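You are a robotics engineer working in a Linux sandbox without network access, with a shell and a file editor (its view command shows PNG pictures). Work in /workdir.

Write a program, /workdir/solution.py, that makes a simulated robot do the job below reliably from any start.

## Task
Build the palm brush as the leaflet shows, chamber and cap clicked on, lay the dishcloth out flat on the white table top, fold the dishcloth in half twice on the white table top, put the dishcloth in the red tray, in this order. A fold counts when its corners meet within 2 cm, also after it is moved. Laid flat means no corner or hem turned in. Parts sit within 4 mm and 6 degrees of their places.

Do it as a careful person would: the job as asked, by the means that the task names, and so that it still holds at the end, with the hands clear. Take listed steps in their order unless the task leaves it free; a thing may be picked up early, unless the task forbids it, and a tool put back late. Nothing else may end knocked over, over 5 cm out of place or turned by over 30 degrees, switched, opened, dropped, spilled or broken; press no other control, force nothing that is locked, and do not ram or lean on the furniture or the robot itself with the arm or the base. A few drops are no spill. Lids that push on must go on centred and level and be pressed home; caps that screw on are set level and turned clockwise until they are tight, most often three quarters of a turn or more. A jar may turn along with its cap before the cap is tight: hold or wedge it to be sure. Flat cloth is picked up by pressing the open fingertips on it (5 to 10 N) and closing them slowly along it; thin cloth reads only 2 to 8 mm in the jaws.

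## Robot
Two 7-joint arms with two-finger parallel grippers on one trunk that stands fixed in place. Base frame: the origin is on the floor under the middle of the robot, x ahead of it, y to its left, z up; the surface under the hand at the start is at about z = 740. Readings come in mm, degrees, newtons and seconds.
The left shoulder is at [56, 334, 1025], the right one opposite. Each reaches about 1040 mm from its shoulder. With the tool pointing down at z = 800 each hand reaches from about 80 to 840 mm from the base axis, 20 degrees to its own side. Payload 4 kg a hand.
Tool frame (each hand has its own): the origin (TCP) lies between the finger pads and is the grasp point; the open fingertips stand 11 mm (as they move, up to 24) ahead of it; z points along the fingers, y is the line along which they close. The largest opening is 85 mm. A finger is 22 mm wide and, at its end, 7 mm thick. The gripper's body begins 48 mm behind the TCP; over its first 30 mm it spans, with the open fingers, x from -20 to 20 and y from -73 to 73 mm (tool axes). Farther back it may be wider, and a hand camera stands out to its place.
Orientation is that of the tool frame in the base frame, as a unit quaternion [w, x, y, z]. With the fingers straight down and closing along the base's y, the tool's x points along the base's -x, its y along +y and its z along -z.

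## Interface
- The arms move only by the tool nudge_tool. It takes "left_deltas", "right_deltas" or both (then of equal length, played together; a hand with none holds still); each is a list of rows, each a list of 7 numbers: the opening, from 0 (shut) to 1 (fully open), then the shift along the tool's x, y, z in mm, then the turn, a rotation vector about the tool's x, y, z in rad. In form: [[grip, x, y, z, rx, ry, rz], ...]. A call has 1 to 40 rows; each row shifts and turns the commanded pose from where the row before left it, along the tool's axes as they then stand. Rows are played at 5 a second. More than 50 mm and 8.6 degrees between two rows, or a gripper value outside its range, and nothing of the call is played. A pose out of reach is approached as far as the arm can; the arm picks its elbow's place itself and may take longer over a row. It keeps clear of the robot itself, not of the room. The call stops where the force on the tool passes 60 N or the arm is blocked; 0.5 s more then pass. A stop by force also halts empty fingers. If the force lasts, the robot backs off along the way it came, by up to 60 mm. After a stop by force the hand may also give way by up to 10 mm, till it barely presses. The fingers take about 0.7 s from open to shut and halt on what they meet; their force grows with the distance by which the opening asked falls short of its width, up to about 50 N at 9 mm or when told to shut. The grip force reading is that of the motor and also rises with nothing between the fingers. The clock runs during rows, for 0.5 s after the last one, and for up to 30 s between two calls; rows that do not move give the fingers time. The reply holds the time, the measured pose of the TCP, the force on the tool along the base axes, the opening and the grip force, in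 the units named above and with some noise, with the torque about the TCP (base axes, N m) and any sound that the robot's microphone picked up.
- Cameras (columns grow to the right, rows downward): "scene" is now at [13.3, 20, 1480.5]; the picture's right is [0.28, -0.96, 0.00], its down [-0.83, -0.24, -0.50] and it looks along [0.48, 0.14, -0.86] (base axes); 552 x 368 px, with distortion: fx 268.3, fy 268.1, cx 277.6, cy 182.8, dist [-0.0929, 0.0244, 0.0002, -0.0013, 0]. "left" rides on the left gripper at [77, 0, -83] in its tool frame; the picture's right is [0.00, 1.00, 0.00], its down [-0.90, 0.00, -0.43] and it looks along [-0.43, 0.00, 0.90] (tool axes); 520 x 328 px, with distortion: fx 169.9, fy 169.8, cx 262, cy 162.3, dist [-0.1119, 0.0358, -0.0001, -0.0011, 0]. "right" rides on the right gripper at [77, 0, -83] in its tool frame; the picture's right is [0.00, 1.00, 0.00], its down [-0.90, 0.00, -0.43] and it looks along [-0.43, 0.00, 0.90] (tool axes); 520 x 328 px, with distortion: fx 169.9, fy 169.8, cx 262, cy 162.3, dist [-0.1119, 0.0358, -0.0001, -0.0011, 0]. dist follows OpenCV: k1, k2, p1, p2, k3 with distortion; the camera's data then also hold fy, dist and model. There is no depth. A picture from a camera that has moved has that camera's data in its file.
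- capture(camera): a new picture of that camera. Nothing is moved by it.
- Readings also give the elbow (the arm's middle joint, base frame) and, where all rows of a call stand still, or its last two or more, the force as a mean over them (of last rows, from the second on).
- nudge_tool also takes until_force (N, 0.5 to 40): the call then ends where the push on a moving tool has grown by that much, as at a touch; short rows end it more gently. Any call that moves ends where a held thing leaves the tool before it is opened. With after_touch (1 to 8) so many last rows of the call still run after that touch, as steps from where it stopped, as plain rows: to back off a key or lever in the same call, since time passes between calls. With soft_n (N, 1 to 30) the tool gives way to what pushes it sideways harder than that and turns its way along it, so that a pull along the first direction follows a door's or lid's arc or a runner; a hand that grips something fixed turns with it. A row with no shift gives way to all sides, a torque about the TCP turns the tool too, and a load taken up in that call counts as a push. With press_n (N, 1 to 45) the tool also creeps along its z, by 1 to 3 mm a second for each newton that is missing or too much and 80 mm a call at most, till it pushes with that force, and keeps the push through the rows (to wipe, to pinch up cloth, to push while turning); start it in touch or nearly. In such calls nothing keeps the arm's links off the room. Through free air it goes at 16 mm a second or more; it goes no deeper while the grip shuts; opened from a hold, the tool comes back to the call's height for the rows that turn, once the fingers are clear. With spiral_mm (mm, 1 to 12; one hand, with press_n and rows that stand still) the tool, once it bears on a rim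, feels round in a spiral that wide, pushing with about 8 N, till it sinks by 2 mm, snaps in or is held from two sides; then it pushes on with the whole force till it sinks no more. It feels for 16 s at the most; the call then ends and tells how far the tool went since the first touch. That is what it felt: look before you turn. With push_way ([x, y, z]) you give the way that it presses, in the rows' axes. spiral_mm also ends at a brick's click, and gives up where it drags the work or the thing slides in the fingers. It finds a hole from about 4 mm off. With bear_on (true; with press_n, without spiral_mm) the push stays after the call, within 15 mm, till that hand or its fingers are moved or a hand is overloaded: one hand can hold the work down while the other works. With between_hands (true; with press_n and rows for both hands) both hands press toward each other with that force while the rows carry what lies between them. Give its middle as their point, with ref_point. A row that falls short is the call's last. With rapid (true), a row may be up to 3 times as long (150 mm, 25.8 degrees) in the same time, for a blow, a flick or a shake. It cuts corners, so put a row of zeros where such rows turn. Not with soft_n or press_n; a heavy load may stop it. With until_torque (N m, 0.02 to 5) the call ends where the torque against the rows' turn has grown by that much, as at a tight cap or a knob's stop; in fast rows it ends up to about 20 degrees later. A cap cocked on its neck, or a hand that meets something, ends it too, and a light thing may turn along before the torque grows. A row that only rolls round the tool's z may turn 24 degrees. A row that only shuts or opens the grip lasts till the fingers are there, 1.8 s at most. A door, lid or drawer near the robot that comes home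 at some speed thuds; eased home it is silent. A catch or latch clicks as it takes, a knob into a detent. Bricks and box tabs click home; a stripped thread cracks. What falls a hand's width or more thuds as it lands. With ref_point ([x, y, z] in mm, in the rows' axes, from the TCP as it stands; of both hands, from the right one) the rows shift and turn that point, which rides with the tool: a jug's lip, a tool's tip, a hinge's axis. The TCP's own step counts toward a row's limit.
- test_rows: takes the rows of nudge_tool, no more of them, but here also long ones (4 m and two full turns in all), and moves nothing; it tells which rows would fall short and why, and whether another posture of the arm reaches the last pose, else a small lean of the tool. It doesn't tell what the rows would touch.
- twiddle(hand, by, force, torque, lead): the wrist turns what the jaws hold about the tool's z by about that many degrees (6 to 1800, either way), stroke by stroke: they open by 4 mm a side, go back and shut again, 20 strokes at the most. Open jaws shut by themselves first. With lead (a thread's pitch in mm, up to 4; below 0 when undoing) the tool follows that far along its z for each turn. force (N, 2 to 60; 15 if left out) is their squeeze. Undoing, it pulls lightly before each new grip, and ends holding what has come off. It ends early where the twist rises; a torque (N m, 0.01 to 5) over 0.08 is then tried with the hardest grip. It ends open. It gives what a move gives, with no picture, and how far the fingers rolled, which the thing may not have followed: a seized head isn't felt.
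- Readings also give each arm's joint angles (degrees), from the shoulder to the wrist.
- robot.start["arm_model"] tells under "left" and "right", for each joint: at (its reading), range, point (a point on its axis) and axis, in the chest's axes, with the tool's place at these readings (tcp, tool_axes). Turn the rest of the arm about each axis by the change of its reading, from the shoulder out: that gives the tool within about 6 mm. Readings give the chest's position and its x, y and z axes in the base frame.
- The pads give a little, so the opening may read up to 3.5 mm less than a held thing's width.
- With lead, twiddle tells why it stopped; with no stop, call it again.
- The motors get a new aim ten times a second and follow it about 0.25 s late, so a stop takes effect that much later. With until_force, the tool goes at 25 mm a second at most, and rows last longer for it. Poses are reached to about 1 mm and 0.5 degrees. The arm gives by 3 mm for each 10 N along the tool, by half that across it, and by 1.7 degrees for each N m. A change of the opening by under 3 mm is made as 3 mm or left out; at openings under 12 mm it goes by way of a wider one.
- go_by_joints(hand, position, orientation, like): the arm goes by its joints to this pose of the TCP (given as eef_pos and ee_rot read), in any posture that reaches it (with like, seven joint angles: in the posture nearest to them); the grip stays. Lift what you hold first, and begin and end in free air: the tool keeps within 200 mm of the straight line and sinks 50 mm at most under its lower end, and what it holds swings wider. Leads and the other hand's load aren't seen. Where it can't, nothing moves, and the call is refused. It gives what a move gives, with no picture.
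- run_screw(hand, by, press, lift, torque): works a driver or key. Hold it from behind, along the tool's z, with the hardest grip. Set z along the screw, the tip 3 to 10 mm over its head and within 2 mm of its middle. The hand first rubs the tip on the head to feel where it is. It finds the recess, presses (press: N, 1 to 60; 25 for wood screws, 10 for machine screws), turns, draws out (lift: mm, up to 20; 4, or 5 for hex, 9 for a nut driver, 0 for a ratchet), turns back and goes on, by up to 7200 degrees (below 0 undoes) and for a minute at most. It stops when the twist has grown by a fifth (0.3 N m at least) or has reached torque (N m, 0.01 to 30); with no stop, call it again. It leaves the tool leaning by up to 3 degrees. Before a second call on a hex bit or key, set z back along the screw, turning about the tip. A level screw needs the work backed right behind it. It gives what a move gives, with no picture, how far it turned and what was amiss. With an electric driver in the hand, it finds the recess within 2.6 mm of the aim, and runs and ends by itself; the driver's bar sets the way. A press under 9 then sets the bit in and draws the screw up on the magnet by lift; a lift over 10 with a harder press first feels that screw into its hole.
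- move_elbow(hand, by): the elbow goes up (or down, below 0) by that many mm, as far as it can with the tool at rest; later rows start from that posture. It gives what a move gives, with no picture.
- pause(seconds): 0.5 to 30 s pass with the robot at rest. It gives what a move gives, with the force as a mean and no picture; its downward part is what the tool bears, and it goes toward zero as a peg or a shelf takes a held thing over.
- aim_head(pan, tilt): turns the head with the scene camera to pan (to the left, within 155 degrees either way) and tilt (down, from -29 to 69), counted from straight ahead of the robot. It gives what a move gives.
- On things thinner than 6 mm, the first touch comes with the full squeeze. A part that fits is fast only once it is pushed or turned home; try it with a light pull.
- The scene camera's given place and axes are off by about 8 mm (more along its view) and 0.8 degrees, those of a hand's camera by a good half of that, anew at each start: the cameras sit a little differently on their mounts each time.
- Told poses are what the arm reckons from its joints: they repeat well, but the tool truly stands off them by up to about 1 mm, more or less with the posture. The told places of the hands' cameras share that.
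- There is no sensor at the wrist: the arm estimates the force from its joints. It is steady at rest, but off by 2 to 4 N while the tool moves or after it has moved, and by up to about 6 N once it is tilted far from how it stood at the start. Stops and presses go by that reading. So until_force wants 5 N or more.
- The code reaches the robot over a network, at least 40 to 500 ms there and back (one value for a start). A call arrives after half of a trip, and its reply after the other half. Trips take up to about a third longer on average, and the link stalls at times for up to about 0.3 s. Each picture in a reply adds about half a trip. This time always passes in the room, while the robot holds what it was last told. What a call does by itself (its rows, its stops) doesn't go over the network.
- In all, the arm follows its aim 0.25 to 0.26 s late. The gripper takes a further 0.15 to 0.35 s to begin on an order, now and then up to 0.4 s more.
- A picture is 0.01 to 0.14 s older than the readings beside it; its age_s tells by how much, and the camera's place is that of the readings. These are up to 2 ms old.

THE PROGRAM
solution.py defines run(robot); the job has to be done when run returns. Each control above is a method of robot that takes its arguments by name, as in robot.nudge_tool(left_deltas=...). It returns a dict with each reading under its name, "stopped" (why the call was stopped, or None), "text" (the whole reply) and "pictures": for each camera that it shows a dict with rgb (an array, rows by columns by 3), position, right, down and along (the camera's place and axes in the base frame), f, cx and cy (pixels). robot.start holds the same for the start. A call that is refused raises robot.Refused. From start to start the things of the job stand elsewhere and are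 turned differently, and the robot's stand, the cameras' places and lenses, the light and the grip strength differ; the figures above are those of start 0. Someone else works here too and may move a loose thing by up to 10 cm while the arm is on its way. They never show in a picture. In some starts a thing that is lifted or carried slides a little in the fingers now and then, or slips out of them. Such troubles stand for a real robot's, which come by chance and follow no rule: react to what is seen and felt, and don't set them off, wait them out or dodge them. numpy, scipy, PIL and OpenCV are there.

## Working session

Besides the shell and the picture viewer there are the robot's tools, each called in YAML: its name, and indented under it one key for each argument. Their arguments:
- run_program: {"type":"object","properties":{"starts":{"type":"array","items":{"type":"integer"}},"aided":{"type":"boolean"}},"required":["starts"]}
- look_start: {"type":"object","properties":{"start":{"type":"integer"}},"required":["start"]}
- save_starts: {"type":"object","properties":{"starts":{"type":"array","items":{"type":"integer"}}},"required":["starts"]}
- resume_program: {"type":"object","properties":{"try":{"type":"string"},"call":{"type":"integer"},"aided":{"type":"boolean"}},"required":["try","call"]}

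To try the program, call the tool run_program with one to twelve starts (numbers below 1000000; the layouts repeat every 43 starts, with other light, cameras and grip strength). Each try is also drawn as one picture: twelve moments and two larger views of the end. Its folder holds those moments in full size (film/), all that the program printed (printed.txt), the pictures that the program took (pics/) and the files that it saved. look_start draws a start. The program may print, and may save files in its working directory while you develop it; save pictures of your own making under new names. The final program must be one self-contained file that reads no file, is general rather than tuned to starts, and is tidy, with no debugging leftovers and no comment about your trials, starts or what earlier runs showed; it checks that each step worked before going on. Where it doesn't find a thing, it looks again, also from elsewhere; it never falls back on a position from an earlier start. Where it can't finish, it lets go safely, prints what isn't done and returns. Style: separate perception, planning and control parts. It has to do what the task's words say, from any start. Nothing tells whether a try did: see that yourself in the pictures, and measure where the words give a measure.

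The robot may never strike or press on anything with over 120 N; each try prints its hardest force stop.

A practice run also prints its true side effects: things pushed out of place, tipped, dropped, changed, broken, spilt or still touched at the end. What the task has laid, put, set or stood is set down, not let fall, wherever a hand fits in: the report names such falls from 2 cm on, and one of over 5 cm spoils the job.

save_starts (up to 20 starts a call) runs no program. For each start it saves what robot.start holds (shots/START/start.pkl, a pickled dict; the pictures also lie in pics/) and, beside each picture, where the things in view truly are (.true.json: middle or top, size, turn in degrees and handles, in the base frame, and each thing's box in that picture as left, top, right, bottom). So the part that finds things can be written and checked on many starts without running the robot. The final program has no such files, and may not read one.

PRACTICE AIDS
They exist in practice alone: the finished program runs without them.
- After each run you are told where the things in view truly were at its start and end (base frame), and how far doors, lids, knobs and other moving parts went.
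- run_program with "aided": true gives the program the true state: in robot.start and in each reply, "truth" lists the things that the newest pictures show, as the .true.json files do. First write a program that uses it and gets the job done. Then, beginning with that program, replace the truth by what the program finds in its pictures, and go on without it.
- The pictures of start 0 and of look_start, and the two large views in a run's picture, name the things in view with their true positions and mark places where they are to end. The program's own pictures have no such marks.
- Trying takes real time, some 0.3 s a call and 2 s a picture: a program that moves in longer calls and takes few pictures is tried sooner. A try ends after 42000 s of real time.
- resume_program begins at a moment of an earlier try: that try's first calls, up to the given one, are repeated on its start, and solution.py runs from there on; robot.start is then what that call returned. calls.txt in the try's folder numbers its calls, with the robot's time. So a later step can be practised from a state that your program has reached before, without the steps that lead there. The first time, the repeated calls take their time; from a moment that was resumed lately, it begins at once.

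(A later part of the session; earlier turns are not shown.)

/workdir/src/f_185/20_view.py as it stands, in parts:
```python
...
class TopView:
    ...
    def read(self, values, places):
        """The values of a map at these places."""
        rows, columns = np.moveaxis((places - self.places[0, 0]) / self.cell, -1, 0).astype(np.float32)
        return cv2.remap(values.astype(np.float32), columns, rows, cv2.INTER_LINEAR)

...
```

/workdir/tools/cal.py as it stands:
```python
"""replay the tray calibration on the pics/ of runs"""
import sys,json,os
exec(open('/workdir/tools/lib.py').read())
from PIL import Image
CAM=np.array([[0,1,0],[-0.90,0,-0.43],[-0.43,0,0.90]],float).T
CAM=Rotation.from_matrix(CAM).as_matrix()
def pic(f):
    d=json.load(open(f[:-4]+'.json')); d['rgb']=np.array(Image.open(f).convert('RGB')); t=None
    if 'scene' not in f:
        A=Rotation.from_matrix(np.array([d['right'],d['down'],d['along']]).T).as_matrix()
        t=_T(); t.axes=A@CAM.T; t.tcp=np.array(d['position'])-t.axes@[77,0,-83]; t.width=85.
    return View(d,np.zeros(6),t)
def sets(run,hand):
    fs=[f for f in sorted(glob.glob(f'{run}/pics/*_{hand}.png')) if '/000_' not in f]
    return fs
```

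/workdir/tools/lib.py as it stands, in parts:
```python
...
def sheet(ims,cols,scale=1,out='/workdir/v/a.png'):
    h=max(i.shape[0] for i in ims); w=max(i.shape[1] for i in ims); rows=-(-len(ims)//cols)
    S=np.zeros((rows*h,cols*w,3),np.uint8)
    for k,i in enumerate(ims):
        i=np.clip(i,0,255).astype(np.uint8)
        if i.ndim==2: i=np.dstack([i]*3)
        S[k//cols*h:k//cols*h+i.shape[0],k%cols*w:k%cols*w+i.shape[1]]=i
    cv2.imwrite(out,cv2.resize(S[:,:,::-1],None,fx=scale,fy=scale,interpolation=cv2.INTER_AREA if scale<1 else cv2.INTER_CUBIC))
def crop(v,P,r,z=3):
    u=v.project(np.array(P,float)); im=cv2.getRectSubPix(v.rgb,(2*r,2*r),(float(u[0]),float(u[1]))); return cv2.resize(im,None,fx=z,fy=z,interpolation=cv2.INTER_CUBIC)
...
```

```bash
cd /workdir; python tools/spread.py <<'E'
1084 -90 464 174 750 466 178 745 466 176 747 463 176 748
1085 -93 411 97 752 417 100 745 415 96 747 411 100 748
1086 -88 435 210 749 435 217 745 436 216 746 434 214 748
1087 -83 388 159 749 394 154 745 395 151 747 387 161 748
1089 -104 451 131 750 452 133 745 450 132 747 453 133 748
1090 -87 396 162 749 393 169 745 391 167 747 398 164 747
1091 -86 429 194 750 427 196 745 428 194 746 429 196 748
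1092 -89 498 208 751 497 216 745 497 214 747 499 211 748
1093 -89 412 74 750 421 74 745 421 73 748 413 76 748
E
cat f/27_parts.py f/52_brushplan.py f/72_brush.py f/50_reach.py; sed -n 19,80p f/00_head.py; ls runs/186_start1088/pics | grep png | tr '\n' ' '
```

```text
1084 6.7 top-bottom [-2. -4.]
1085 9.7 top-bottom [-6. -3.]
1086 8.1 top-bottom [-0. -7.]
1087 12.8 top-bottom [-5.  6.]
1089 5.5 top-bottom [-0. -2.]
1090 8.6 top-bottom [ 3. -7.]
1091 5.7 top-bottom [ 2. -2.]
1092 10.0 top-bottom [ 1. -8.]
1093 10.3 top-bottom [-9.  0.]
@dataclass(frozen=True)
class Part:
    """A round part of the brush. Heights count from the table."""

    name: str
    diameter: float
    height: float
    edge_diameter: float  # of the circle that shows best from above
    edge_height: float
    grip_height: float = 0.0  # of the fingertips when they take it
    seat_height: float = 0.0  # of its underside in the finished brush
    clicks: bool = False
    plain_ring: tuple = ()  # radii between which its top is plain, unlike its underside

    def likeness(self, top):
        """How much each cell of a top view has this part's colour, from 0 to 1."""
        red, blue, light = top.red, top.blue, top.light
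        if self is GRID:
            return (ramp(light, -0.33, -0.6) * ramp(np.abs(red + 0.04), 0.2, 0.1)
                    * ramp(blue, -0.02, 0.03) * ramp(blue, 0.25, 0.15))
        if self is HEAD:
            return ramp(red - blue, 0.25, 0.42) * ramp(red - blue, 1.05, 0.85) * ramp(blue, -0.08, -0.18)
        if self is CHAMBER:
            return ramp(red, -0.2, -0.45) * ramp(blue, 0.3, 0.18)
        return ramp(red - blue, 0.6, 0.95) * ramp(blue, -0.2, -0.35)

    def outline_image(self, view):
        """An image that falls from inside to outside across the part's edge."""
        red, blue, light = np.moveaxis(view.tints, -1, 0)
        if self is DISH:
            return light
        if self is GRID:
            return np.minimum(blue - red, 0.13)
        return -red if self is CHAMBER else red - blue


DISH = Part("drip dish", 76, 33, 76, 32)
GRID = Part("drain grid", 55, 16, 54, 16, 9, 8)
HEAD = Part("bristle head", 54, 36, 54, 28, 18, 24, plain_ring=(17, 20))
CHAMBER = Part("soap chamber", 48, 38, 48, 36, 22, 53, clicks=True)
CAP = Part("push cap", 34, 20, 32, 17, 10, 85, clicks=True, plain_ring=(8, 11.5))
BRUSH = (DISH, GRID, HEAD, CHAMBER, CAP)
BRUSH_TOP_Z = TABLE_Z + CAP.seat_height + CAP.height


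def part_scores(top, part):
    """How well the part fits at each cell of a top view; about 1 where it stands."""
    radius = part.diameter / 2
    plain = ramp(np.hypot(top.red, top.blue), 0.2, 0.1)
    if part is DISH:
        light = np.clip(top.light, -0.6, 0.3)
        rim = top.ring_mean(light * plain - 0.6 * (1 - plain), radius - 7, radius - 2)
        within = top.ring_mean(light, radius - 22, radius - 12)
        around = top.ring_mean(light, radius + 3, radius + 10)
        return (rim - np.maximum(within, around)) / 0.25 * top.ring_mean(plain, 0, radius) ** 2
    like = part.likeness(top)
    bare = top.ring_mean(plain * ramp(top.light, -0.6, -0.35), radius + 12, radius + 26)
    fill = top.ring_mean(like, 12 if part is CHAMBER else 0, radius - 4)
    return (fill - top.ring_mean(like, radius + 8, radius + 20)) * ramp(bare, 0.0, 0.5)


def find_part(view, part, area=WORK_AREA, base=TABLE_Z, avoid=()):
    """The rough place of a part within an area, or None. Places in avoid are passed over."""
    low, high = np.array(area[0], float), np.array(area[1], float)
    height = part.height if part is DISH else 0.6 * part.height
    top = TopView(view, base + height, low - 60, high + 60, 2.5)
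    scores = part_scores(top, part) * ((top.places >= low) & (top.places <= high)).all(axis=-1)
    for place in avoid:
        scores[np.linalg.norm(top.places - place, axis=-1) < 35] = 0
    nearer_first = scores - 0.003 * np.maximum(top.places[..., 0] - LEAFLET_FOOT, 0) * (high[0] - low[0] > 200)
    best = np.unravel_index(np.where(scores > 0.45, nearer_first, -1).argmax(), scores.shape)
    return top.places[best] if scores[best] > 0.45 else None


def fit_circle(view, part, rough, base=TABLE_Z):
    """The centre of a part seen from straight above, or None if its edge does not fit."""
    image, z = part.outline_image(view), base + part.edge_height
    outward = np.array([toward(angle) for angle in range(0, 360, 5)])
    centre, radius = np.asarray(rough, float), part.edge_diameter / 2 + 1
    for reach in (6.0, 4.0, 3.0):
        pixels, contrast = find_edges(view, image, at_height(centre + outward * radius, z),
                                      at_height(outward, 0.0), reach)
        good = contrast > 0.25 * np.percentile(contrast, 70)
        if good.sum() < 40:
            return None
        points = view.on_plane(pixels[good], z)
        fit = least_squares(lambda c: np.linalg.norm(points - c[:2], axis=1) - c[2], [*centre, radius],
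                            loss="cauchy", f_scale=0.5)
        centre, radius = fit.x[:2], fit.x[2]
    if abs(radius - part.edge_diameter / 2) > 3.5 or np.percentile(np.abs(fit.fun), 70) > 1.0:
        return None
    return centre


@dataclass(frozen=True)
class Fallen:
    """A part that lies on its side (tilt 90), with its axis at this heading, or upside down (tilt 180)."""

    middle: np.ndarray
    tilt: float
    axis: float = None


def find_fallen(view, part, rough, inverted):
    """How a part lies that is seen on the table from straight above; None unless it has fallen over.

    If its two ends look alike, inverted tells whether to take it as upside down.
    """
    top = TopView(view, TABLE_Z + part.diameter / 2, rough - 55, rough + 55, 1.0)
    patches = top.patches(top.shape(cv2.MORPH_CLOSE, (part.likeness(top) > 0.3) & top.seen, 9))
    if not patches or patches[0].sum() < 0.6 * part.diameter * part.height:
        return None
    ways = np.array([toward(angle) for angle in range(180)])
    extents = top.outline(patches[0]) @ ways.T
    widths, middle = np.ptp(extents, axis=0), (extents.min(axis=0) + extents.max(axis=0)) @ ways / len(ways)
    if widths.min() < 0.82 * widths.max() and all(fit_circle(view, part, at) is None for at in (rough, middle)):
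        return Fallen(at_height(middle, TABLE_Z + part.diameter / 2), 90, widths.argmin())
    if part.plain_ring:
        inner, outer = top.read(top.light, middle + np.multiply.outer(part.plain_ring, np.vstack([ways, -ways])))
        inverted = np.percentile(np.abs(inner - outer), 60) > 0.12
    return Fallen(at_height(middle, TABLE_Z + part.height / 2), 180) if inverted else None


def columns_of(place, radius, top):
    """Columns (x, y, top) that fill a circle."""
    rings = [place + toward(angle) * r for r in (radius, radius / 2) for angle in range(0, 360, 15)]
    return at_height([place, *rings], top)


def away_from(columns, place, distance):
    return columns[np.linalg.norm(columns[:, :2] - place[:2], axis=1) >= distance]


def find_clutter(view):
    """Columns (x, y, top) for all the coloured things that the head's camera sees on the table."""
    top = TopView(view, TABLE_Z + 20, (200, -700), (860, 640), 7.0)
    coloured = top.shape(cv2.MORPH_CLOSE, (np.hypot(top.red, top.blue) > 0.25) & top.seen, 25)
    cloth = (top.blue - top.red > 0.3) & (top.blue > 0.15)
    return at_height(top.places, np.where(cloth, TABLE_Z + 60, TRAY_RIM_Z))[coloured]
PITCHES = (0, 6, -6, 12, -12, 18, -18, 24, -24, 32, -32)


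def plan_grip(hand, tip, pitch, width, obstacles, yaws=None):
    """The clearest pose at this pitch about the closing line, with its merit; None if out of reach."""
    best = None
    for yaw in yaws or usable_yaws(hand, tip):
        pose = Pose.at_tip(tip, yaw, toward(yaw) * pitch, width)
        if all(within_reach(hand, pose.raised(rise)) for rise in (0, 40)):
            merit = min(obstacles.clearance(pose), 16) - 0.004 * abs(wrist_turn(hand, tip, yaw) - 150)
            if best is None or merit > best[1]:
                best = pose, merit
    return best


def plan_transfer(part, source, target, columns):
    """The hand and its poses for taking a part at source and setting it down upright at target.

    Both are places of the part's underside.
    """
    width = min(part.diameter + 22, FULL_OPEN)
    around = [Obstacles(away_from(columns, place, 45 if place[2] > TABLE_Z else 0), place[:2])
              for place in (source, target)]
    plans = []
    for hand in HANDS:
        for pitch in PITCHES:
            lift = [0, 0, part.grip_height + 11 * math.sin(math.radians(abs(pitch))) * (part is not GRID)]
            grips = [plan_grip(hand, place + lift, pitch, width, near) for place, near in zip((source, target), around)]
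            if None not in grips:
                far = max(norm(place[:2] - SHOULDER[hand][:2]) for place in (source, target))
                merit = min(grips[0][1], grips[1][1]) - 0.3 * abs(pitch) - 0.004 * far
                plans.append((merit, hand, grips[0][0], grips[1][0]))
    if not plans:
        raise Trouble(f"neither hand reaches both the {part.name} and its place")
    return max(plans, key=lambda plan: plan[0])[1:]


def plan_push(place, width, columns):
    """The hand and its pose for pushing straight down on the top of the brush."""
    hand = nearer_hand(place)
    obstacles = Obstacles(away_from(columns, place, 45), place[:2])
    for pitch in (0, 4, -4, 8, -8, 12, -12, 18, -18, 24, -24):
        grip = plan_grip(hand, place, pitch, width, obstacles)
        if grip:
            return hand, grip[0].shifted(tip_edge(grip[0].lean))
    raise Trouble("the brush is out of reach")


def plan_righting(part, fallen, columns):
    """The hands that stand a fallen part up, giver first, with their poses on the table and where they meet.

    The taker comes along the part's axis, with its fingers across the giver's.
    """
    giver = nearer_hand(fallen.middle)
    taker = OTHER[giver]
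    width, obstacles = part.diameter + 16, Obstacles(columns, fallen.middle[:2])
    tip = at_height(fallen.middle, TABLE_Z + (3 if fallen.tilt == 180 else part.diameter / 2 - 10))
    yaws = [unwound(giver, tip, fallen.axis + half) for half in (0, 180) if fallen.tilt == 90]
    yaws = [yaw for yaw in yaws if 5 < wrist_turn(giver, tip, yaw) < 335]
    grips = [plan_grip(giver, tip + [0, 0, 0.2 * abs(pitch)], pitch, width, obstacles, yaws) for pitch in PITCHES]
    if not any(grips):
        raise Trouble(f"the {part.name} is out of reach")
    take = max(filter(None, grips), key=lambda grip: grip[1] - 0.3 * norm(grip[0].lean))[0]

    places = grid_of((400, -60), (561, 161), 20.0).reshape(-1, 2)
    free = places[cKDTree(columns[:, :2]).query(places)[0].argmax()]
    put = plan_grip(taker, at_height(free, TABLE_Z + 8), 0, width, Obstacles(columns, free))[0]

    meeting, side, held = np.array([450.0, 0.0, 970.0]), SIDE[giver], take.spread(part.diameter)
    giving = Pose(meeting, side * 270, np.array([0, side * (fallen.tilt / 2 - take.lean @ toward(take.yaw))]))
    giving = giving.shifted(giving.axes @ held.axes.T @ (held.tcp - fallen.middle)).opened(part.diameter - 9)
    taking = Pose.at_tip(meeting, -side * 180, [0, -side * fallen.tilt / 2], part.diameter)
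    taking = taking.shifted(taking.axes[:, 2] * (part.height / 2 - 8)).opened(width)
    return {giver: take, taker: put}, {giver: giving, taker: taking}
class BrushBuilder:
    """Stacks the parts in the dish: grid, head, chamber, cap."""

    def __init__(self, arms, lookout):
        self.arms, self.lookout = arms, lookout
        self.columns = np.zeros((0, 3))
        self.place = None  # of the brush
        self.dish = None  # its place when it was last seen open from above
        self.source = None  # where the present part stood on the table
        self.lifted = None  # the part that was last taken up
        self.dropped = None  # the part that last slipped out of the fingers
        self.inverted = False  # whether it would not click since, and so may be upside down
        self.held = None  # the hand that holds a part, and the pose at which it took it

    def build(self):
        for below, part in zip((DISH, DISH, HEAD, CHAMBER), BRUSH[1:]):
            persist(f"fit the {part.name}", lambda: self.fit(part, below), 8, self.let_go)
            report(f"The {part.name} is in place.")
            self.lookout.letdowns = 0
        self.check()

    def check(self):
        """Whether the brush stands in the middle of its dish, after setting it right if need be."""
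        try:
            persist("check the brush", self.centre, 4, self.let_go)
        except Trouble:
            report("Not made sure: that the brush stands in the middle of its dish.")
            return False
        return True

    def fit(self, part, below):
        if self.lifted is part and self.salvage(part):
            return
        self.source = self.survey(part, below)
        if self.lifted is part and self.stand_up(part):
            raise Trouble(f"the {part.name} had fallen over")
        target = at_height(self.place, TABLE_Z + max(part.seat_height, 24))
        hand, take, put = plan_transfer(part, self.source, target, self.columns)
        self.arms.park([OTHER[hand]])
        centre = self.measure(hand, part, self.source, take.yaw, take.width)
        self.pick(hand, part, take.shifted(at_height(centre - self.source[:2], 0.0)))
        self.lifted, snaps = part, self.arms.snaps
        self.arms.rise([hand], 40)
        self.set_down(hand, part, below, put.shifted(-at_height(self.place, 0.0)))
        if part.clicks and self.arms.snaps == snaps:
            hand = self.push_home(part)
        try:
            self.place = self.measure(hand, part, self.seat(part), self.arms.pose(hand).yaw, FULL_OPEN)
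        except Trouble:
            if not part.clicks:  # a click is proof enough
                raise

    def seat(self, part):
        return at_height(self.place, TABLE_Z + part.seat_height)

    def survey(self, part, below):
        """Find the brush, the next part and whatever is in the way; return the part's place."""
        self.place = self.lookout.locate(below, TABLE_Z + below.seat_height)
        source = self.lookout.locate(part, TABLE_Z, avoid=[self.place])
        view = self.lookout.overview()
        known = [(self.place, DISH.diameter / 2, DISH.height),
                 (self.place, below.diameter / 2, below.seat_height + below.height)]
        for other in BRUSH[BRUSH.index(part) + 1:]:
            place = find_part(view, other, avoid=[self.place, source])
            known += [] if place is None else [(place, other.diameter / 2, other.height)]
        self.columns = away_from(find_clutter(view), source, part.diameter / 2 + 22)
        for place, radius, height in known:
            self.columns = away_from(self.columns, place, radius + 15)
        self.columns = np.vstack([self.columns] + [columns_of(place, radius, TABLE_Z + height)
                                                   for place, radius, height in known])
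        return at_height(source, TABLE_Z)

    def look_down(self, hand, part, place, yaw, width, hanging=0.0):
        """A picture from straight above a part whose underside is at this place."""
        tip_z = max(place[2] + part.height + 15, TABLE_Z + 65) + hanging
< truncated lines 299-308 >
...   centre = fit_circle(view, part, place[:2] if rough is None else rough, place[2])
            if centre is not None and norm(centre - view.position[:2]) < 14:
                return centre
            if centre is None and (rough is None or norm(rough - place[:2]) < 14):
                break
            place = at_height(rough if centre is None else centre, place[2])
        self.lookout.letdowns += 1
        raise Trouble(f"the {part.name} is not where it was seen")

    def pick(self, hand, part, take):
        arms = self.arms
        arms.fly({hand: take.raised(38)}, over=arms.pose(hand).tip[2])
        arms.move({hand: take}, step=5.0, within=2.5, until_force=12)
        arms.settle({hand: take})
        self.held = hand, take.spread(part.diameter)
        arms.move({hand: self.held[1].opened(part.diameter - 9)})
        arms.set_width([hand], part.diameter - 9)
        if abs(arms.width(hand) - part.diameter + 0.6) > 2.5:
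            raise Trouble(f"the fingers missed the {part.name}")

    def set_down(self, hand, part, below, offset):
        """Set the held part on the one below; offset is the pose for that, less the brush's place."""
        arms, width = self.arms, part.diameter - 9
        self.place = self.measure(hand, below, self.seat(below), offset.yaw, width, hanging=part.grip_height)
        if below is DISH:
            self.dish = self.place
        if not arms.holds(hand):
            raise Trouble(f"the {part.name} slipped out of the fingers")
        put = offset.shifted(at_height(self.place, 0.0)).spread(part.diameter).opened(width)
        arms.fly({hand: put.raised(30)}, over=put.tip[2] + 30)
        arms.settle({hand: put.raised(19 if part is CAP else 15)})
        arms.press_down(hand, 7, 12)
        short = arms.pose(hand).tcp[2] - put.tcp[2]
        if short > 5.5:
            arms.rise([hand], 25)
            raise Trouble(f"the {part.name} {'did not go in' if arms.holds(hand) else 'slipped onto the brush'}")
        arms.set_width([hand], part.diameter + 10)
        self.held = None
        arms.rise([hand], 35)

    def push_home(self, part):
        """Push on the part's top with the fingertips until it clicks; return the hand that did it."""
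        arms = self.arms
        top = self.seat(part) + [0, 0, part.height]
        hand, push = plan_push(top, 26.0 if part is CHAMBER else 6.0, self.columns)
        if norm(arms.pose(hand).tip - top) > 100:
            arms.park()
        snaps = arms.snaps
        for aside in (0, 5, -5):
            pose = push.shifted(at_height(toward(push.yaw) * aside, 0.0))
            arms.fly({hand: pose.raised(20)}, over=top[2] + 15)
            arms.settle({hand: pose.raised(6)})
            arms.push_until_snap(hand)
            arms.rise([hand], 20)
            if arms.snaps > snaps:
                return hand
        self.inverted = self.dropped is part
        raise Trouble(f"the {part.name} did not click")

    def centre(self):
        """Pushing can drag the brush sideways in its dish: slide it back to the middle."""
        arms, seat = self.arms, self.seat(CHAMBER)
        hand, take, _ = plan_transfer(CHAMBER, seat, seat, self.columns)
        if norm(arms.pose(hand).tip - seat) > 220:
            arms.park()
        pose = plan_view(hand, self.place, BRUSH_TOP_Z + 70, take.yaw, FULL_OPEN, Obstacles(self.columns, self.place))
        arms.fly({hand: pose}, BRUSH_TOP_Z + 20)
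        view = arms.look(hand)
        brush, dish = (fit_circle(view, part, self.place, TABLE_Z + part.seat_height) for part in (CHAMBER, DISH))
        if dish is None and brush is not None and norm(brush - self.dish) < 7:
            dish = self.dish  # in the shade its white rim hardly shows beside the chamber
        if brush is None or dish is None:
            self.place = self.lookout.locate(CAP, TABLE_Z + CAP.seat_height)
            raise Trouble("the brush is not where it was seen")
        self.place = dish
        if norm(dish - brush) > 1.8:
            self.pick(hand, CHAMBER, take.shifted(at_height(brush - seat[:2], 0.0)))
            arms.settle({hand: arms.pose(hand).shifted(at_height(dish - brush, 1.0))})
            self.held = None
            arms.set_width([hand], take.width)
            arms.rise([hand], 50)
            raise Trouble(f"the brush stood {norm(dish - brush):.1f} mm off the middle")

    # Recovering

    def salvage(self, part):
        """Deal with a part that may have been left on the brush; return whether it now sits in its place."""
        hand, seat = nearer_hand(self.place), self.seat(part)
        self.arms.park()
        view = self.look_down(hand, part, seat, parked(hand).yaw, FULL_OPEN, hanging=20.0)
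        rough = find_part(view, part, (self.place - 25, self.place + 25), seat[2])
        if rough is None:
            return False
        if part is GRID:
            self.tamp()
            return True
        centre = fit_circle(view, part, rough, seat[2])
        self.take_off(part, at_height((rough + self.place) / 2 if centre is None else centre, seat[2] + 2))
        return False

    def tamp(self):
        """No finger fits in beside the grid, so press on it all round until it lies on the dish's floor."""
        arms = self.arms
        hand, push = plan_push(self.seat(GRID) + [0, 0, GRID.height], 0.0, self.columns)
        for angle in (0, 120, 240, 60, 180, 300):
            pose = push.shifted(at_height(toward(angle) * 13, 0.0))
            arms.fly({hand: pose.raised(32)}, over=arms.pose(hand).tip[2])
            arms.press_down(hand, 15, 16)
            short = arms.pose(hand).tip[2] - pose.tip[2]
            arms.move({hand: pose.raised(40)}, step=15.0)
            if short < 3:
                return
        raise Trouble("the drain grid sits askew in the dish")

    def take_off(self, part, place):
        """Lift a part off the brush and stand it where it came from."""
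        hand, take, put = plan_transfer(part, place, self.source, self.columns)
        self.arms.park([OTHER[hand]])
        self.arms.fly({hand: take.raised(60)})
        self.pick(hand, part, take)
        self.held = hand, put.spread(part.diameter)
        self.arms.rise([hand], 45)
        self.let_go()

    def stand_up(self, part):
        """If the part has fallen over, pass it from hand to hand to stand it on an end; return whether it had."""
        hand = nearer_hand(self.source)
        view = self.look_down(hand, part, self.source + [0, 0, 50], parked(hand).yaw, FULL_OPEN)
        fallen, self.inverted = find_fallen(view, part, self.source[:2], self.inverted), False
        if fallen:
            on_table, meeting = plan_righting(part, fallen, self.columns)
            giver, taker = on_table
            self.arms.park([taker])
            self.pick(giver, part, on_table[giver])
            self.hand_over(meeting)
            self.held = taker, on_table[taker].spread(part.diameter)
            self.arms.park([giver])
            self.let_go()
        return fallen is not None

    def hand_over(self, meeting):
        arms, (giver, taker) = self.arms, meeting

        def way_apart(hand):
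            """This hand backs off, then both stand upright."""
            poses = {each: pose.opened(meeting[taker if each == hand else giver].width)
                     for each, pose in meeting.items()}
            return [{**poses, hand: poses[hand].shifted(-70 * poses[hand].axes[:, 2])},
                    {each: Pose.at_tip(pose.tip + [0, SIDE[each] * 130, 0], pose.yaw, width=pose.width)
                     for each, pose in poses.items()}]
        facing, upright = way_apart(taker)
        arms.fly(upright)
        arms.travel(facing)
        arms.settle(meeting, step=10.0)
        arms.set_width([taker], meeting[giver].width)
        arms.set_width([giver], meeting[taker].width)
        arms.move(*way_apart(giver), step=20.0, turn=8.0)

    def let_go(self):
        """Put a part that is still held back where it was taken, and open the hand."""
        if self.held:
            (hand, take), self.held = self.held, None
            if self.arms.holds(hand):
                self.arms.fly({hand: take.raised(20).opened(self.arms.asked_width[hand])},
                              over=self.arms.pose(hand).tip[2])
                self.arms.press_down(hand, 7, 12)
            else:
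                self.dropped = self.lifted
            self.arms.set_width([hand], min(take.width + 16, FULL_OPEN))
            self.arms.rise([hand], 40)
# ======================================================================================
# Planning
# ======================================================================================

def within_reach(hand, pose):
    distance = norm(pose.wrist - SHOULDER[hand])
    return WRIST_RANGE[0] <= distance <= WRIST_RANGE[1]


def reaching(hand, pose, along=None):
    """The pose, leant about the fingertips as little as reach demands.

    It leans either way along the given line, or else along the line to the hand's shoulder.
    """
    along = unit(SHOULDER[hand][:2] - pose.tcp[:2]) if along is None else along
    tip = pose.tip
    for angle in sorted(range(-60, 61), key=abs):
        leant = Pose.at_tip(tip, pose.yaw, pose.lean + along * angle, pose.width)
        if within_reach(hand, leant) and norm(leant.lean) < 70:
            return leant
    raise Trouble(f"the {hand} hand cannot reach there")


def tip_edge(pitch):
    """The shift that puts the lowest ends of pitched fingertips where their middles were."""
    return at_height(-unit(pitch) * min(6.0, 1.5 * norm(pitch)), 0.2 * norm(pitch))


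def usable_yaws(hand, place, step=15):
    """The yaws that the hand's wrist can take at a place."""
    bearing = heading(np.asarray(place)[:2] - SHOULDER[hand][:2])
    return [bearing + SIDE[hand] * turn for turn in range(15, 321, step)]


def nearer_hand(place):
    return min(HANDS, key=lambda hand: norm(place[:2] - SHOULDER[hand][:2]))


def parked(hand):
    """Out to the side, where the hand hides nothing from the head's camera."""
    return Pose.at_tip([390, SIDE[hand] * 600, 1030], SIDE[hand] * 150, width=FULL_OPEN)


def camera_above(hand, place, tip_z, yaw, width):
    """The pose that holds the hand's camera straight above a place."""
    pose = Pose.at_tip(at_height(place + toward(yaw) * CAMERA_ON_TOOL[0], tip_z), yaw, width=width)
    for _ in range(3):
        pose = reaching(hand, Pose.at_tip(pose.tip, yaw, width=width))
        pose = pose.shifted(at_height(place - (pose.tcp + pose.axes @ CAMERA_ON_TOOL)[:2], 0.0))
    return reaching(hand, pose)


def hand_spheres(pose):
    """Spheres that cover the hand: their centres and radii."""
    half, tip = pose.width / 2, finger_reach(pose.width)
    spheres = [[*CAMERA_ON_TOOL + [0, 0, -12], 32], [0, 0, -100, 42], [0, 0, -160, 46], [0, 0, -60, 24]]
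    for side in (-1, 1):
        spheres += [[x, side * (half + 4), tip - 5, 5] for x in (-6, 6)]
        spheres += [[0, side * (half + 5), tip - 22, 11], [0, side * (half + 15), tip - 45, 14],
                    [0, side * (48 + 0.26 * half), -52, 16]]
    spheres = np.array(spheres, float)
    return pose.tcp + spheres[:, :3] @ pose.axes.T, spheres[:, 3]


def gap_between(poses):
    """The least distance between the two hands."""
    (here, radii), (there, others) = map(hand_spheres, poses.values())
    return float((np.linalg.norm(here[:, None] - there, axis=-1) - radii[:, None] - others).min())


class Obstacles:
    """Upright columns (x, y, top), and the leaflets, which lean back behind whatever is farthest."""

    def __init__(self, columns, target):
        columns = np.asarray(columns, float).reshape(-1, 3)
        self.columns = columns[np.linalg.norm(columns[:, :2] - target, axis=1) < 330]
        self.leaflet_foot = max(LEAFLET_FOOT, target[0] + 45)

    def clearance(self, pose):
        """The least distance from the hand to an obstacle, 40 mm at most."""
        centres, radii = hand_spheres(pose)
        behind = self.leaflet_foot + LEAFLET_SLOPE * (centres[:, 2] - TABLE_Z) - centres[:, 0]
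        gaps = behind / math.hypot(1, LEAFLET_SLOPE)
        if len(self.columns):
            offsets = centres[:, None] - self.columns
            offsets[..., 2] = np.maximum(offsets[..., 2], 0)
            gaps = np.minimum(gaps, np.linalg.norm(offsets, axis=-1).min(axis=1))
        return min(40.0, float((gaps - radii).min()))


def plan_view(hand, place, tip_z, yaw, width, obstacles):
    """A clear pose for looking straight down at a place, with about this yaw if possible."""
    poses = [camera_above(hand, place, tip_z, other, width) for other in [yaw, *usable_yaws(hand, place, 30)]]
    poses = [pose for pose in poses if 5 < wrist_turn(hand, pose.tcp, pose.yaw) < 330]
    return max(poses, key=lambda pose: min(obstacles.clearance(pose), 15)
               - 0.02 * abs(pose.yaw - yaw) - 0.4 * norm(pose.lean))

HANDS = ("left", "right")
OTHER = {"left": "right", "right": "left"}
SIDE = {"left": 1, "right": -1}
SHOULDER = {"left": np.array([60.0, 330.0, 1025.0]), "right": np.array([60.0, -330.0, 1025.0])}
WRIST_TO_TCP = 309.5
WRIST_RANGE = (264.0, 722.0)  # usable distances from shoulder to wrist
CAMERA_ON_TOOL = np.array([77.0, 0.0, -83.0])
FULL_OPEN = 85.0
CRUISE_Z = 890.0  # fingertips at this height pass over everything on the table
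TABLE_Z = 740.0
WORK_AREA = ((260.0, -520.0), (840.0, 520.0))

TRAY_SIZE = (210.0, 200.0)
TRAY_RIM_Z = TABLE_Z + 28
FOLDED_TOP_Z = TABLE_Z + 11  # of the cloth in the tray
CLOTH_SIDE = 296.0
ONE_PLY = 0.7  # the least that the jaws read on cloth
ALL_PLIES = {1: 1.4, 2: 2.9}  # and on all its layers, by the number of folds
HELD_PLIES = {1: 1.2, 2: 2.5}  # likewise once they have been pressed for a while
STRIPE_PITCH = CLOTH_SIDE / 6
STRIPE_WIDTH = STRIPE_PITCH / 4
LEAFLET_FOOT = 700.0  # leaflets may stand anywhere beyond this x
LEAFLET_SLOPE = 0.5  # how far a leaflet leans back for each mm of its height


class Trouble(Exception):
    """A step did not go as planned."""
000_left.png 000_right.png 000_scene.png 004_scene.png 006_left.png 009_left.png 012_left.png 014_left.png 017_scene.png 018_scene.png 021_right.png 023_right.png 026_right.png 028_right.png 032_scene.png 033_scene.png 035_right.png 046_right.png 055_right.png 058_scene.png 061_right.png 072_right.png 081_right.png 084_scene.png 086_left.png 089_left.png 099_left.png 106_right.png 108_scene.png 110_left.png 114_left.png 118_right.png 121_right.png 125_right.png 127_scene.png 129_left.png 133_left.png 136_right.png 140_right.png 143_right.png 146_scene.png 148_left.png 151_left.png 155_right.png 158_right.png 162_right.png 164_scene.png 166_left.png 169_left.png 173_right.png 176_right.png 180_right.png 182_scene.png 184_left.png 187_left.png 191_right.png 194_right.png 197_right.png 200_scene.png 202_left.png 205_left.png 208_right.png 212_right.png 215_right.png 217_scene.png 219_left.png 222_left.png 225_right.png 229_right.png 
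```

View /workdir/runs/186_start1088/film.png

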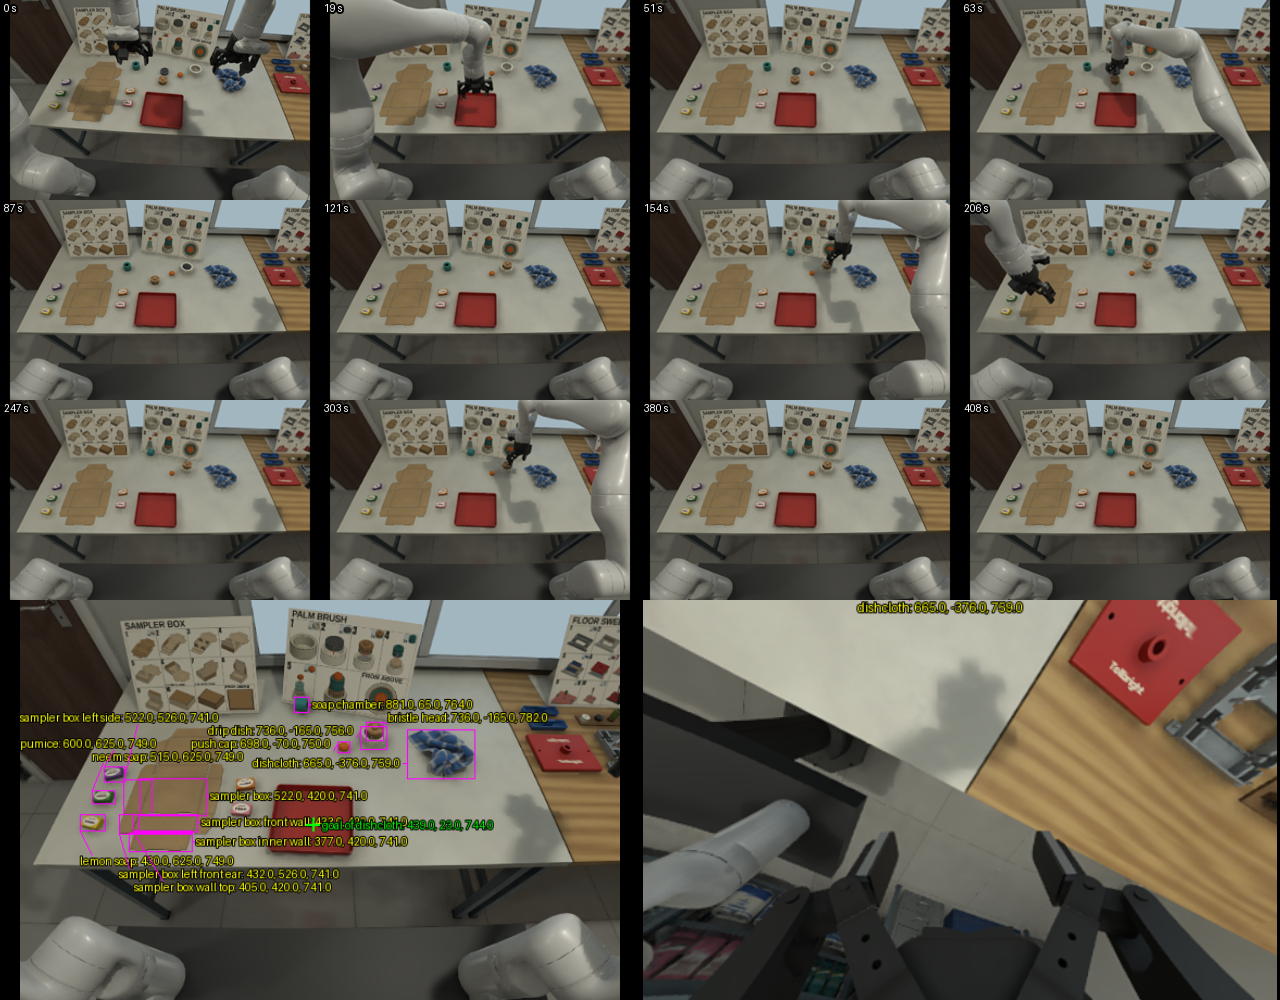

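```bash
cd /workdir && sed -n 68,92p f/72_brush.py; cat f/60_control.py | sed -n 1,230p; sed -n 88,104p runs/186_start1088/calls.txt; python - <<'P'
exec(open('/workdir/tools/cal.py').read())
d='/workdir/runs/186_start1088/pics/'
ims=[crop(pic(d+n+'.png'),[881,65,764],50,4) for n in ('084_scene','108_scene','110_left','118_right','099_left','106_right')]
sheet(ims,3)
P
```

```text
            self.columns = away_from(self.columns, place, radius + 15)
        self.columns = np.vstack([self.columns] + [columns_of(place, radius, TABLE_Z + height)
                                                   for place, radius, height in known])
        return at_height(source, TABLE_Z)

    def look_down(self, hand, part, place, yaw, width, hanging=0.0):
        """A picture from straight above a part whose underside is at this place."""
        tip_z = max(place[2] + part.height + 15, TABLE_Z + 65) + hanging
        pose = plan_view(hand, place[:2], tip_z, yaw, width, Obstacles(self.columns, place[:2]))
        self.arms.fly({hand: pose}, over=max(tip_z, self.columns[:, 2].max() + 15 + hanging))
        return self.arms.look(hand)

    def measure(self, hand, part, place, yaw, width, hanging=0.0):
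        """The exact centre of a part whose underside is at about this place."""
        for _ in range(3):
            view = self.look_down(hand, part, place, yaw, width, hanging)
            rough = find_part(view, part, (place[:2] - 25, place[:2] + 25), place[2])
            centre = fit_circle(view, part, place[:2] if rough is None else rough, place[2])
            if centre is not None and norm(centre - view.position[:2]) < 14:
                return centre
            if centre is None and (rough is None or norm(rough - place[:2]) < 14):
                break
            place = at_height(rough if centre is None else centre, place[2])
        self.lookout.letdowns += 1
        raise Trouble(f"the {part.name} is not where it was seen")
# ======================================================================================
# Control
# ======================================================================================

class Arms:
    """Moves the two hands along straight lines and keeps the latest readings."""

    def __init__(self, robot):
        self.robot = robot
        self.reading = dict(robot.start)
        self.asked_width = {hand: min(self.width(hand), FULL_OPEN) for hand in HANDS}
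        self.mount_error = {camera: np.zeros(6) for camera in (*HANDS, "scene")}
        self.calls = self.snaps = 0

    def call(self, control, **arguments):
        try:
            reply = getattr(self.robot, control)(**arguments)
        except self.robot.Refused as refusal:
            raise Trouble(f"the robot refused: {refusal}") from refusal
        self.reading.update(reply)
        self.calls += 1
        self.snaps += sum(line.startswith("heard") and ("snap" in line or "click" in line)
                          for line in reply["text"].splitlines())
        return reply

    # Readings

    def width(self, hand):
        return self.reading[hand + "_grip_width"]

    def squeeze(self, hand):
        return self.reading[hand + "_grasp_force"]

    def force(self, hand):
        return np.array(self.reading[hand + "_wrist_force"], float)

    def joints(self, hand):
        return np.array(self.reading[hand + "_joint angles"], float)

    def pose(self, hand):
        axes = tool_axes(self.reading, hand)
        lean = unit(-axes[:2, 2]) * math.degrees(math.acos(min(1.0, -axes[2, 2])))
        upright = turning([*left_of(lean), 0]).T @ axes
        tcp, yaw = np.array(self.reading[hand + "_eef_pos"], float), heading(upright[:2, 1]) - 90
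        missing = 180 - self.joints(hand)[[4, 6]].sum() - wrist_turn(hand, tcp, yaw)
        return Pose(tcp, yaw + SIDE[hand] * 360 * round(missing / 360), lean, self.asked_width[hand])

    def look(self, camera):
        reply = self.call("capture", camera=camera)
        tool = None if camera == "scene" else self.pose(camera).opened(self.width(camera))
        return View(reply["pictures"][camera], self.mount_error[camera], tool)

    # Moves

    @staticmethod
    def _row(before, after):
        shift = before.axes.T @ (after.tcp - before.tcp)
        turn = Rotation.from_matrix(before.axes.T @ after.axes).as_rotvec()
        return [float(x) for x in (np.clip(after.width / FULL_OPEN, 0, 1), *shift, *turn)]

    def _steps(self, way, step, turn):
        """Cut a way, a list of {hand: pose}, into the poses of single rows."""
        now = {hand: self.pose(hand) for hand in HANDS if any(hand in stop for stop in way)}
        steps = [now]
        for stop in way:
            goal = {**now, **stop}
            count = 1
            for hand in now:
                a, b = now[hand], goal[hand]
                angle = math.hypot(b.yaw - a.yaw, norm(b.lean - a.lean))
                count = max(count, math.ceil(norm(b.tcp - a.tcp) / step), math.ceil(angle / turn))
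            steps += [{hand: now[hand].blend(goal[hand], (i + 1) / count) for hand in now}
                      for i in range(count)]
            now = goal
        return steps

    def _rows(self, steps):
        return {hand + "_deltas": [self._row(a[hand], b[hand]) for a, b in zip(steps, steps[1:])]
                for hand in steps[0]}

    def _play(self, steps, **options):
        """Play the steps; return the reason if they were cut short."""
        now = {hand: self.pose(hand) for hand in HANDS}
        if min(gap_between({**now, **stop}) for stop in steps) < min(gap_between(now), 0) - 8:
            return "the hands would meet"
        for first in range(0, len(steps) - 1, 40):
            part = steps[first:first + 41]
            self.call("nudge_tool", **self._rows(part), **options)
            self.asked_width.update({hand: pose.width for hand, pose in part[-1].items()})
            if self.reading["stopped"]:
                return self.reading["stopped"]
            if "out of reach" in self.reading["text"]:
                return "out of reach"
        return None

    def _distance(self, hand, pose):
        """How far the hand is from a pose; a degree counts like a millimetre."""
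        turn = Rotation.from_matrix(tool_axes(self.reading, hand).T @ pose.axes).magnitude()
        return norm(pose.tcp - self.reading[hand + "_eef_pos"]) + math.degrees(turn)

    def move(self, *way, step=30.0, turn=6.0, within=8.0, **options):
        """Go through the stops of a way. Raise Trouble if the hands do not arrive."""
        steps = self._steps(way, step, turn)
        reason = self._play(steps, **options)
        for _ in range(3):
            if reason and "left the tool" in reason:
                gaps = [sum(self._distance(hand, pose) + abs(pose.width - self.width(hand))
                            for hand, pose in stop.items()) for stop in steps[:-1]]
                steps = self._steps(steps[int(np.argmin(gaps)) + 1:], step, turn)
                reason = self._play(steps, **options)
        if reason and any(self._distance(hand, pose) > within for hand, pose in steps[-1].items()):
            raise Trouble(f"a move ended early ({reason})")

    def travel(self, *way):
        """Move quickly through free air."""
        self.move(*way, step=46.0, turn=8.0)

    def settle(self, goal, step=15.0):
        """Move, then take out what error is left."""
        self.move(goal, step=step)
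        if any(norm(self.pose(hand).tcp - pose.tcp) > 0.6 for hand, pose in goal.items()):
            self.move(goal)

    def fly(self, goal, over=CRUISE_Z):
        """Go up until the fingertips are at height over, across, and down to the goal.

        Hands that would come close on the way go across farther apart.
        """
        def high(poses, apart=0):
            return {hand: reaching(hand, pose.tip_at(max(pose.tip[2], over)).shifted([0, SIDE[hand] * apart, 0]))
                    for hand, pose in poses.items()}
        now = {hand: self.pose(hand) for hand in goal}
        way = [high(now), high(goal)]
        if len(goal) == 2 and min(map(gap_between, self._steps(way, 46.0, 16.0))) < 20:
            way[1:1] = high(now, 60), high(goal, 60)
        self.travel(*way, goal)

    def rise(self, hands, by):
        self.move({hand: reaching(hand, self.pose(hand).raised(by)) for hand in hands}, step=15.0)

    def park(self, hands=HANDS):
        """Take the empty hands out to the sides, in their usual postures."""
        def astray(hand):
            return self._distance(hand, parked(hand)) > 10
        goal = {hand: parked(hand) for hand in hands if astray(hand) and not self.wound(hand)}
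        if goal:
            with suppress(Trouble):
                self.fly(goal)
        for hand in hands:
            if astray(hand) or self.wound(hand):
                self.unwind(hand, parked(hand))
        self.raise_elbows(30)

    def wound(self, hand):
        """Whether the wrist has passed over to its other bend, or the arm is much twisted."""
        _, _, upper_arm, _, forearm, wrist, _ = self.joints(hand)
        return wrist < 0 or abs(forearm) > 100 or abs(upper_arm) > 85

    def unwind(self, hand, goal):
        """Go up, then by the joints to the goal, in the usual posture."""
        with suppress(Trouble):
            self.rise([hand], max(CRUISE_Z + 50 - self.pose(hand).tip[2], 0))
        joints = [-SIDE[hand] * heading(goal.tcp[:2] - SHOULDER[hand][:2]), 20, 0, 90, 0, 70,
                  180 - wrist_turn(hand, goal.tcp, goal.yaw)]
        x, y, z, w = Rotation.from_matrix(goal.axes).as_quat()
        self.call("go_by_joints", hand=hand, position=goal.tcp.tolist(), orientation=[w, x, y, z], like=joints)

    def elbow_swing(self, hand):
        """The angle by which the elbow has swung aside from above the line from shoulder to wrist."""
        line = unit(self.pose(hand).wrist - SHOULDER[hand])
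        elbow, up = (unit(np.cross(line, way)) for way in (self.reading[hand + "_elbow"] - SHOULDER[hand], [0, 0, 1]))
        return math.degrees(math.acos(np.clip(elbow @ up, -1, 1)))

    def raise_elbows(self, beyond):
        for hand in HANDS:
            if self.elbow_swing(hand) > beyond:
                with suppress(Trouble):
                    self.call("move_elbow", hand=hand, by=300)

    # Fingers and forces

    def holds(self, hand):
        return self.asked_width[hand] < self.width(hand) - 0.8 and self.squeeze(hand) > 5

    def set_width(self, hands, width):
        self.move({hand: self.pose(hand).opened(width) for hand in hands})

    def press(self, hands, force, widths, shifts=None):
        """Push along the fingers with this force while they go through these openings.

        With shifts, each hand slides that far over the table from the fourth row on.
        """
        rows = {}
        for hand in hands:
            step = self.pose(hand).axes.T @ at_height(shifts[hand], 0.0) / (len(widths) - 3) if shifts else np.zeros(3)
            rows[hand + "_deltas"] = [[float(width) / FULL_OPEN, *(step * (row >= 3)).tolist(), 0, 0, 0]
                                      for row, width in enumerate(widths)]
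        self.call("nudge_tool", **rows, press_n=force)
        self.asked_width.update({hand: float(widths[-1]) for hand in hands})

    def press_along(self, way, force):
        """Push along the fingers with this force, then follow a way that starts where the hands are."""
        steps = [way[0]] * 7 + way
        self.call("nudge_tool", **self._rows(steps), press_n=force)

    def press_down(self, hand, force, rows, shift=(0, 0)):
        """Push straight down, however the hand leans, while shifting it a little."""
        axes = self.pose(hand).axes
        step = axes.T @ at_height(shift, 0.0) / 3
        grip = self.asked_width[hand] / FULL_OPEN
        deltas = [[grip, *(step * (row < 3)).tolist(), 0, 0, 0] for row in range(rows)]
        self.call("nudge_tool", **{hand + "_deltas": deltas}, press_n=force, push_way=(-axes[2]).tolist())

    def push_until_snap(self, hand):
        """Push down harder and harder, making up for the arm's outward give, then ease off."""
        give = unit(self.pose(hand).tcp[:2] - SHOULDER[hand][:2]) * 0.13
        snaps, pushed = self.snaps, 0.0
        for force in (8, 18, 27, 36, 45):
            if self.snaps == snaps:
                self.press_down(hand, force, 7, -give * (force - pushed))
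                pushed = force
        if self.snaps == snaps and not self.reading["stopped"]:
            self.move({hand: self.pose(hand).raised(-3)}, step=1.0)
        self.move({hand: self.pose(hand).shifted(at_height(give * pushed, 0.3 * pushed + 2))}, step=4.0)
88 163.2 s nudge_tool
89 163.4 s capture
90 167.7 s nudge_tool
91 170.5 s nudge_tool
92 170.8 s capture
93 173.8 s nudge_tool
94 177.2 s nudge_tool
95 177.4 s capture
96 180.9 s nudge_tool
97 183.6 s nudge_tool
98 183.8 s capture
99 186.7 s nudge_tool
100 191.0 s nudge_tool
101 191.2 s capture
102 195.4 s nudge_tool
103 195.7 s capture
104 199.9 s nudge_tool
```

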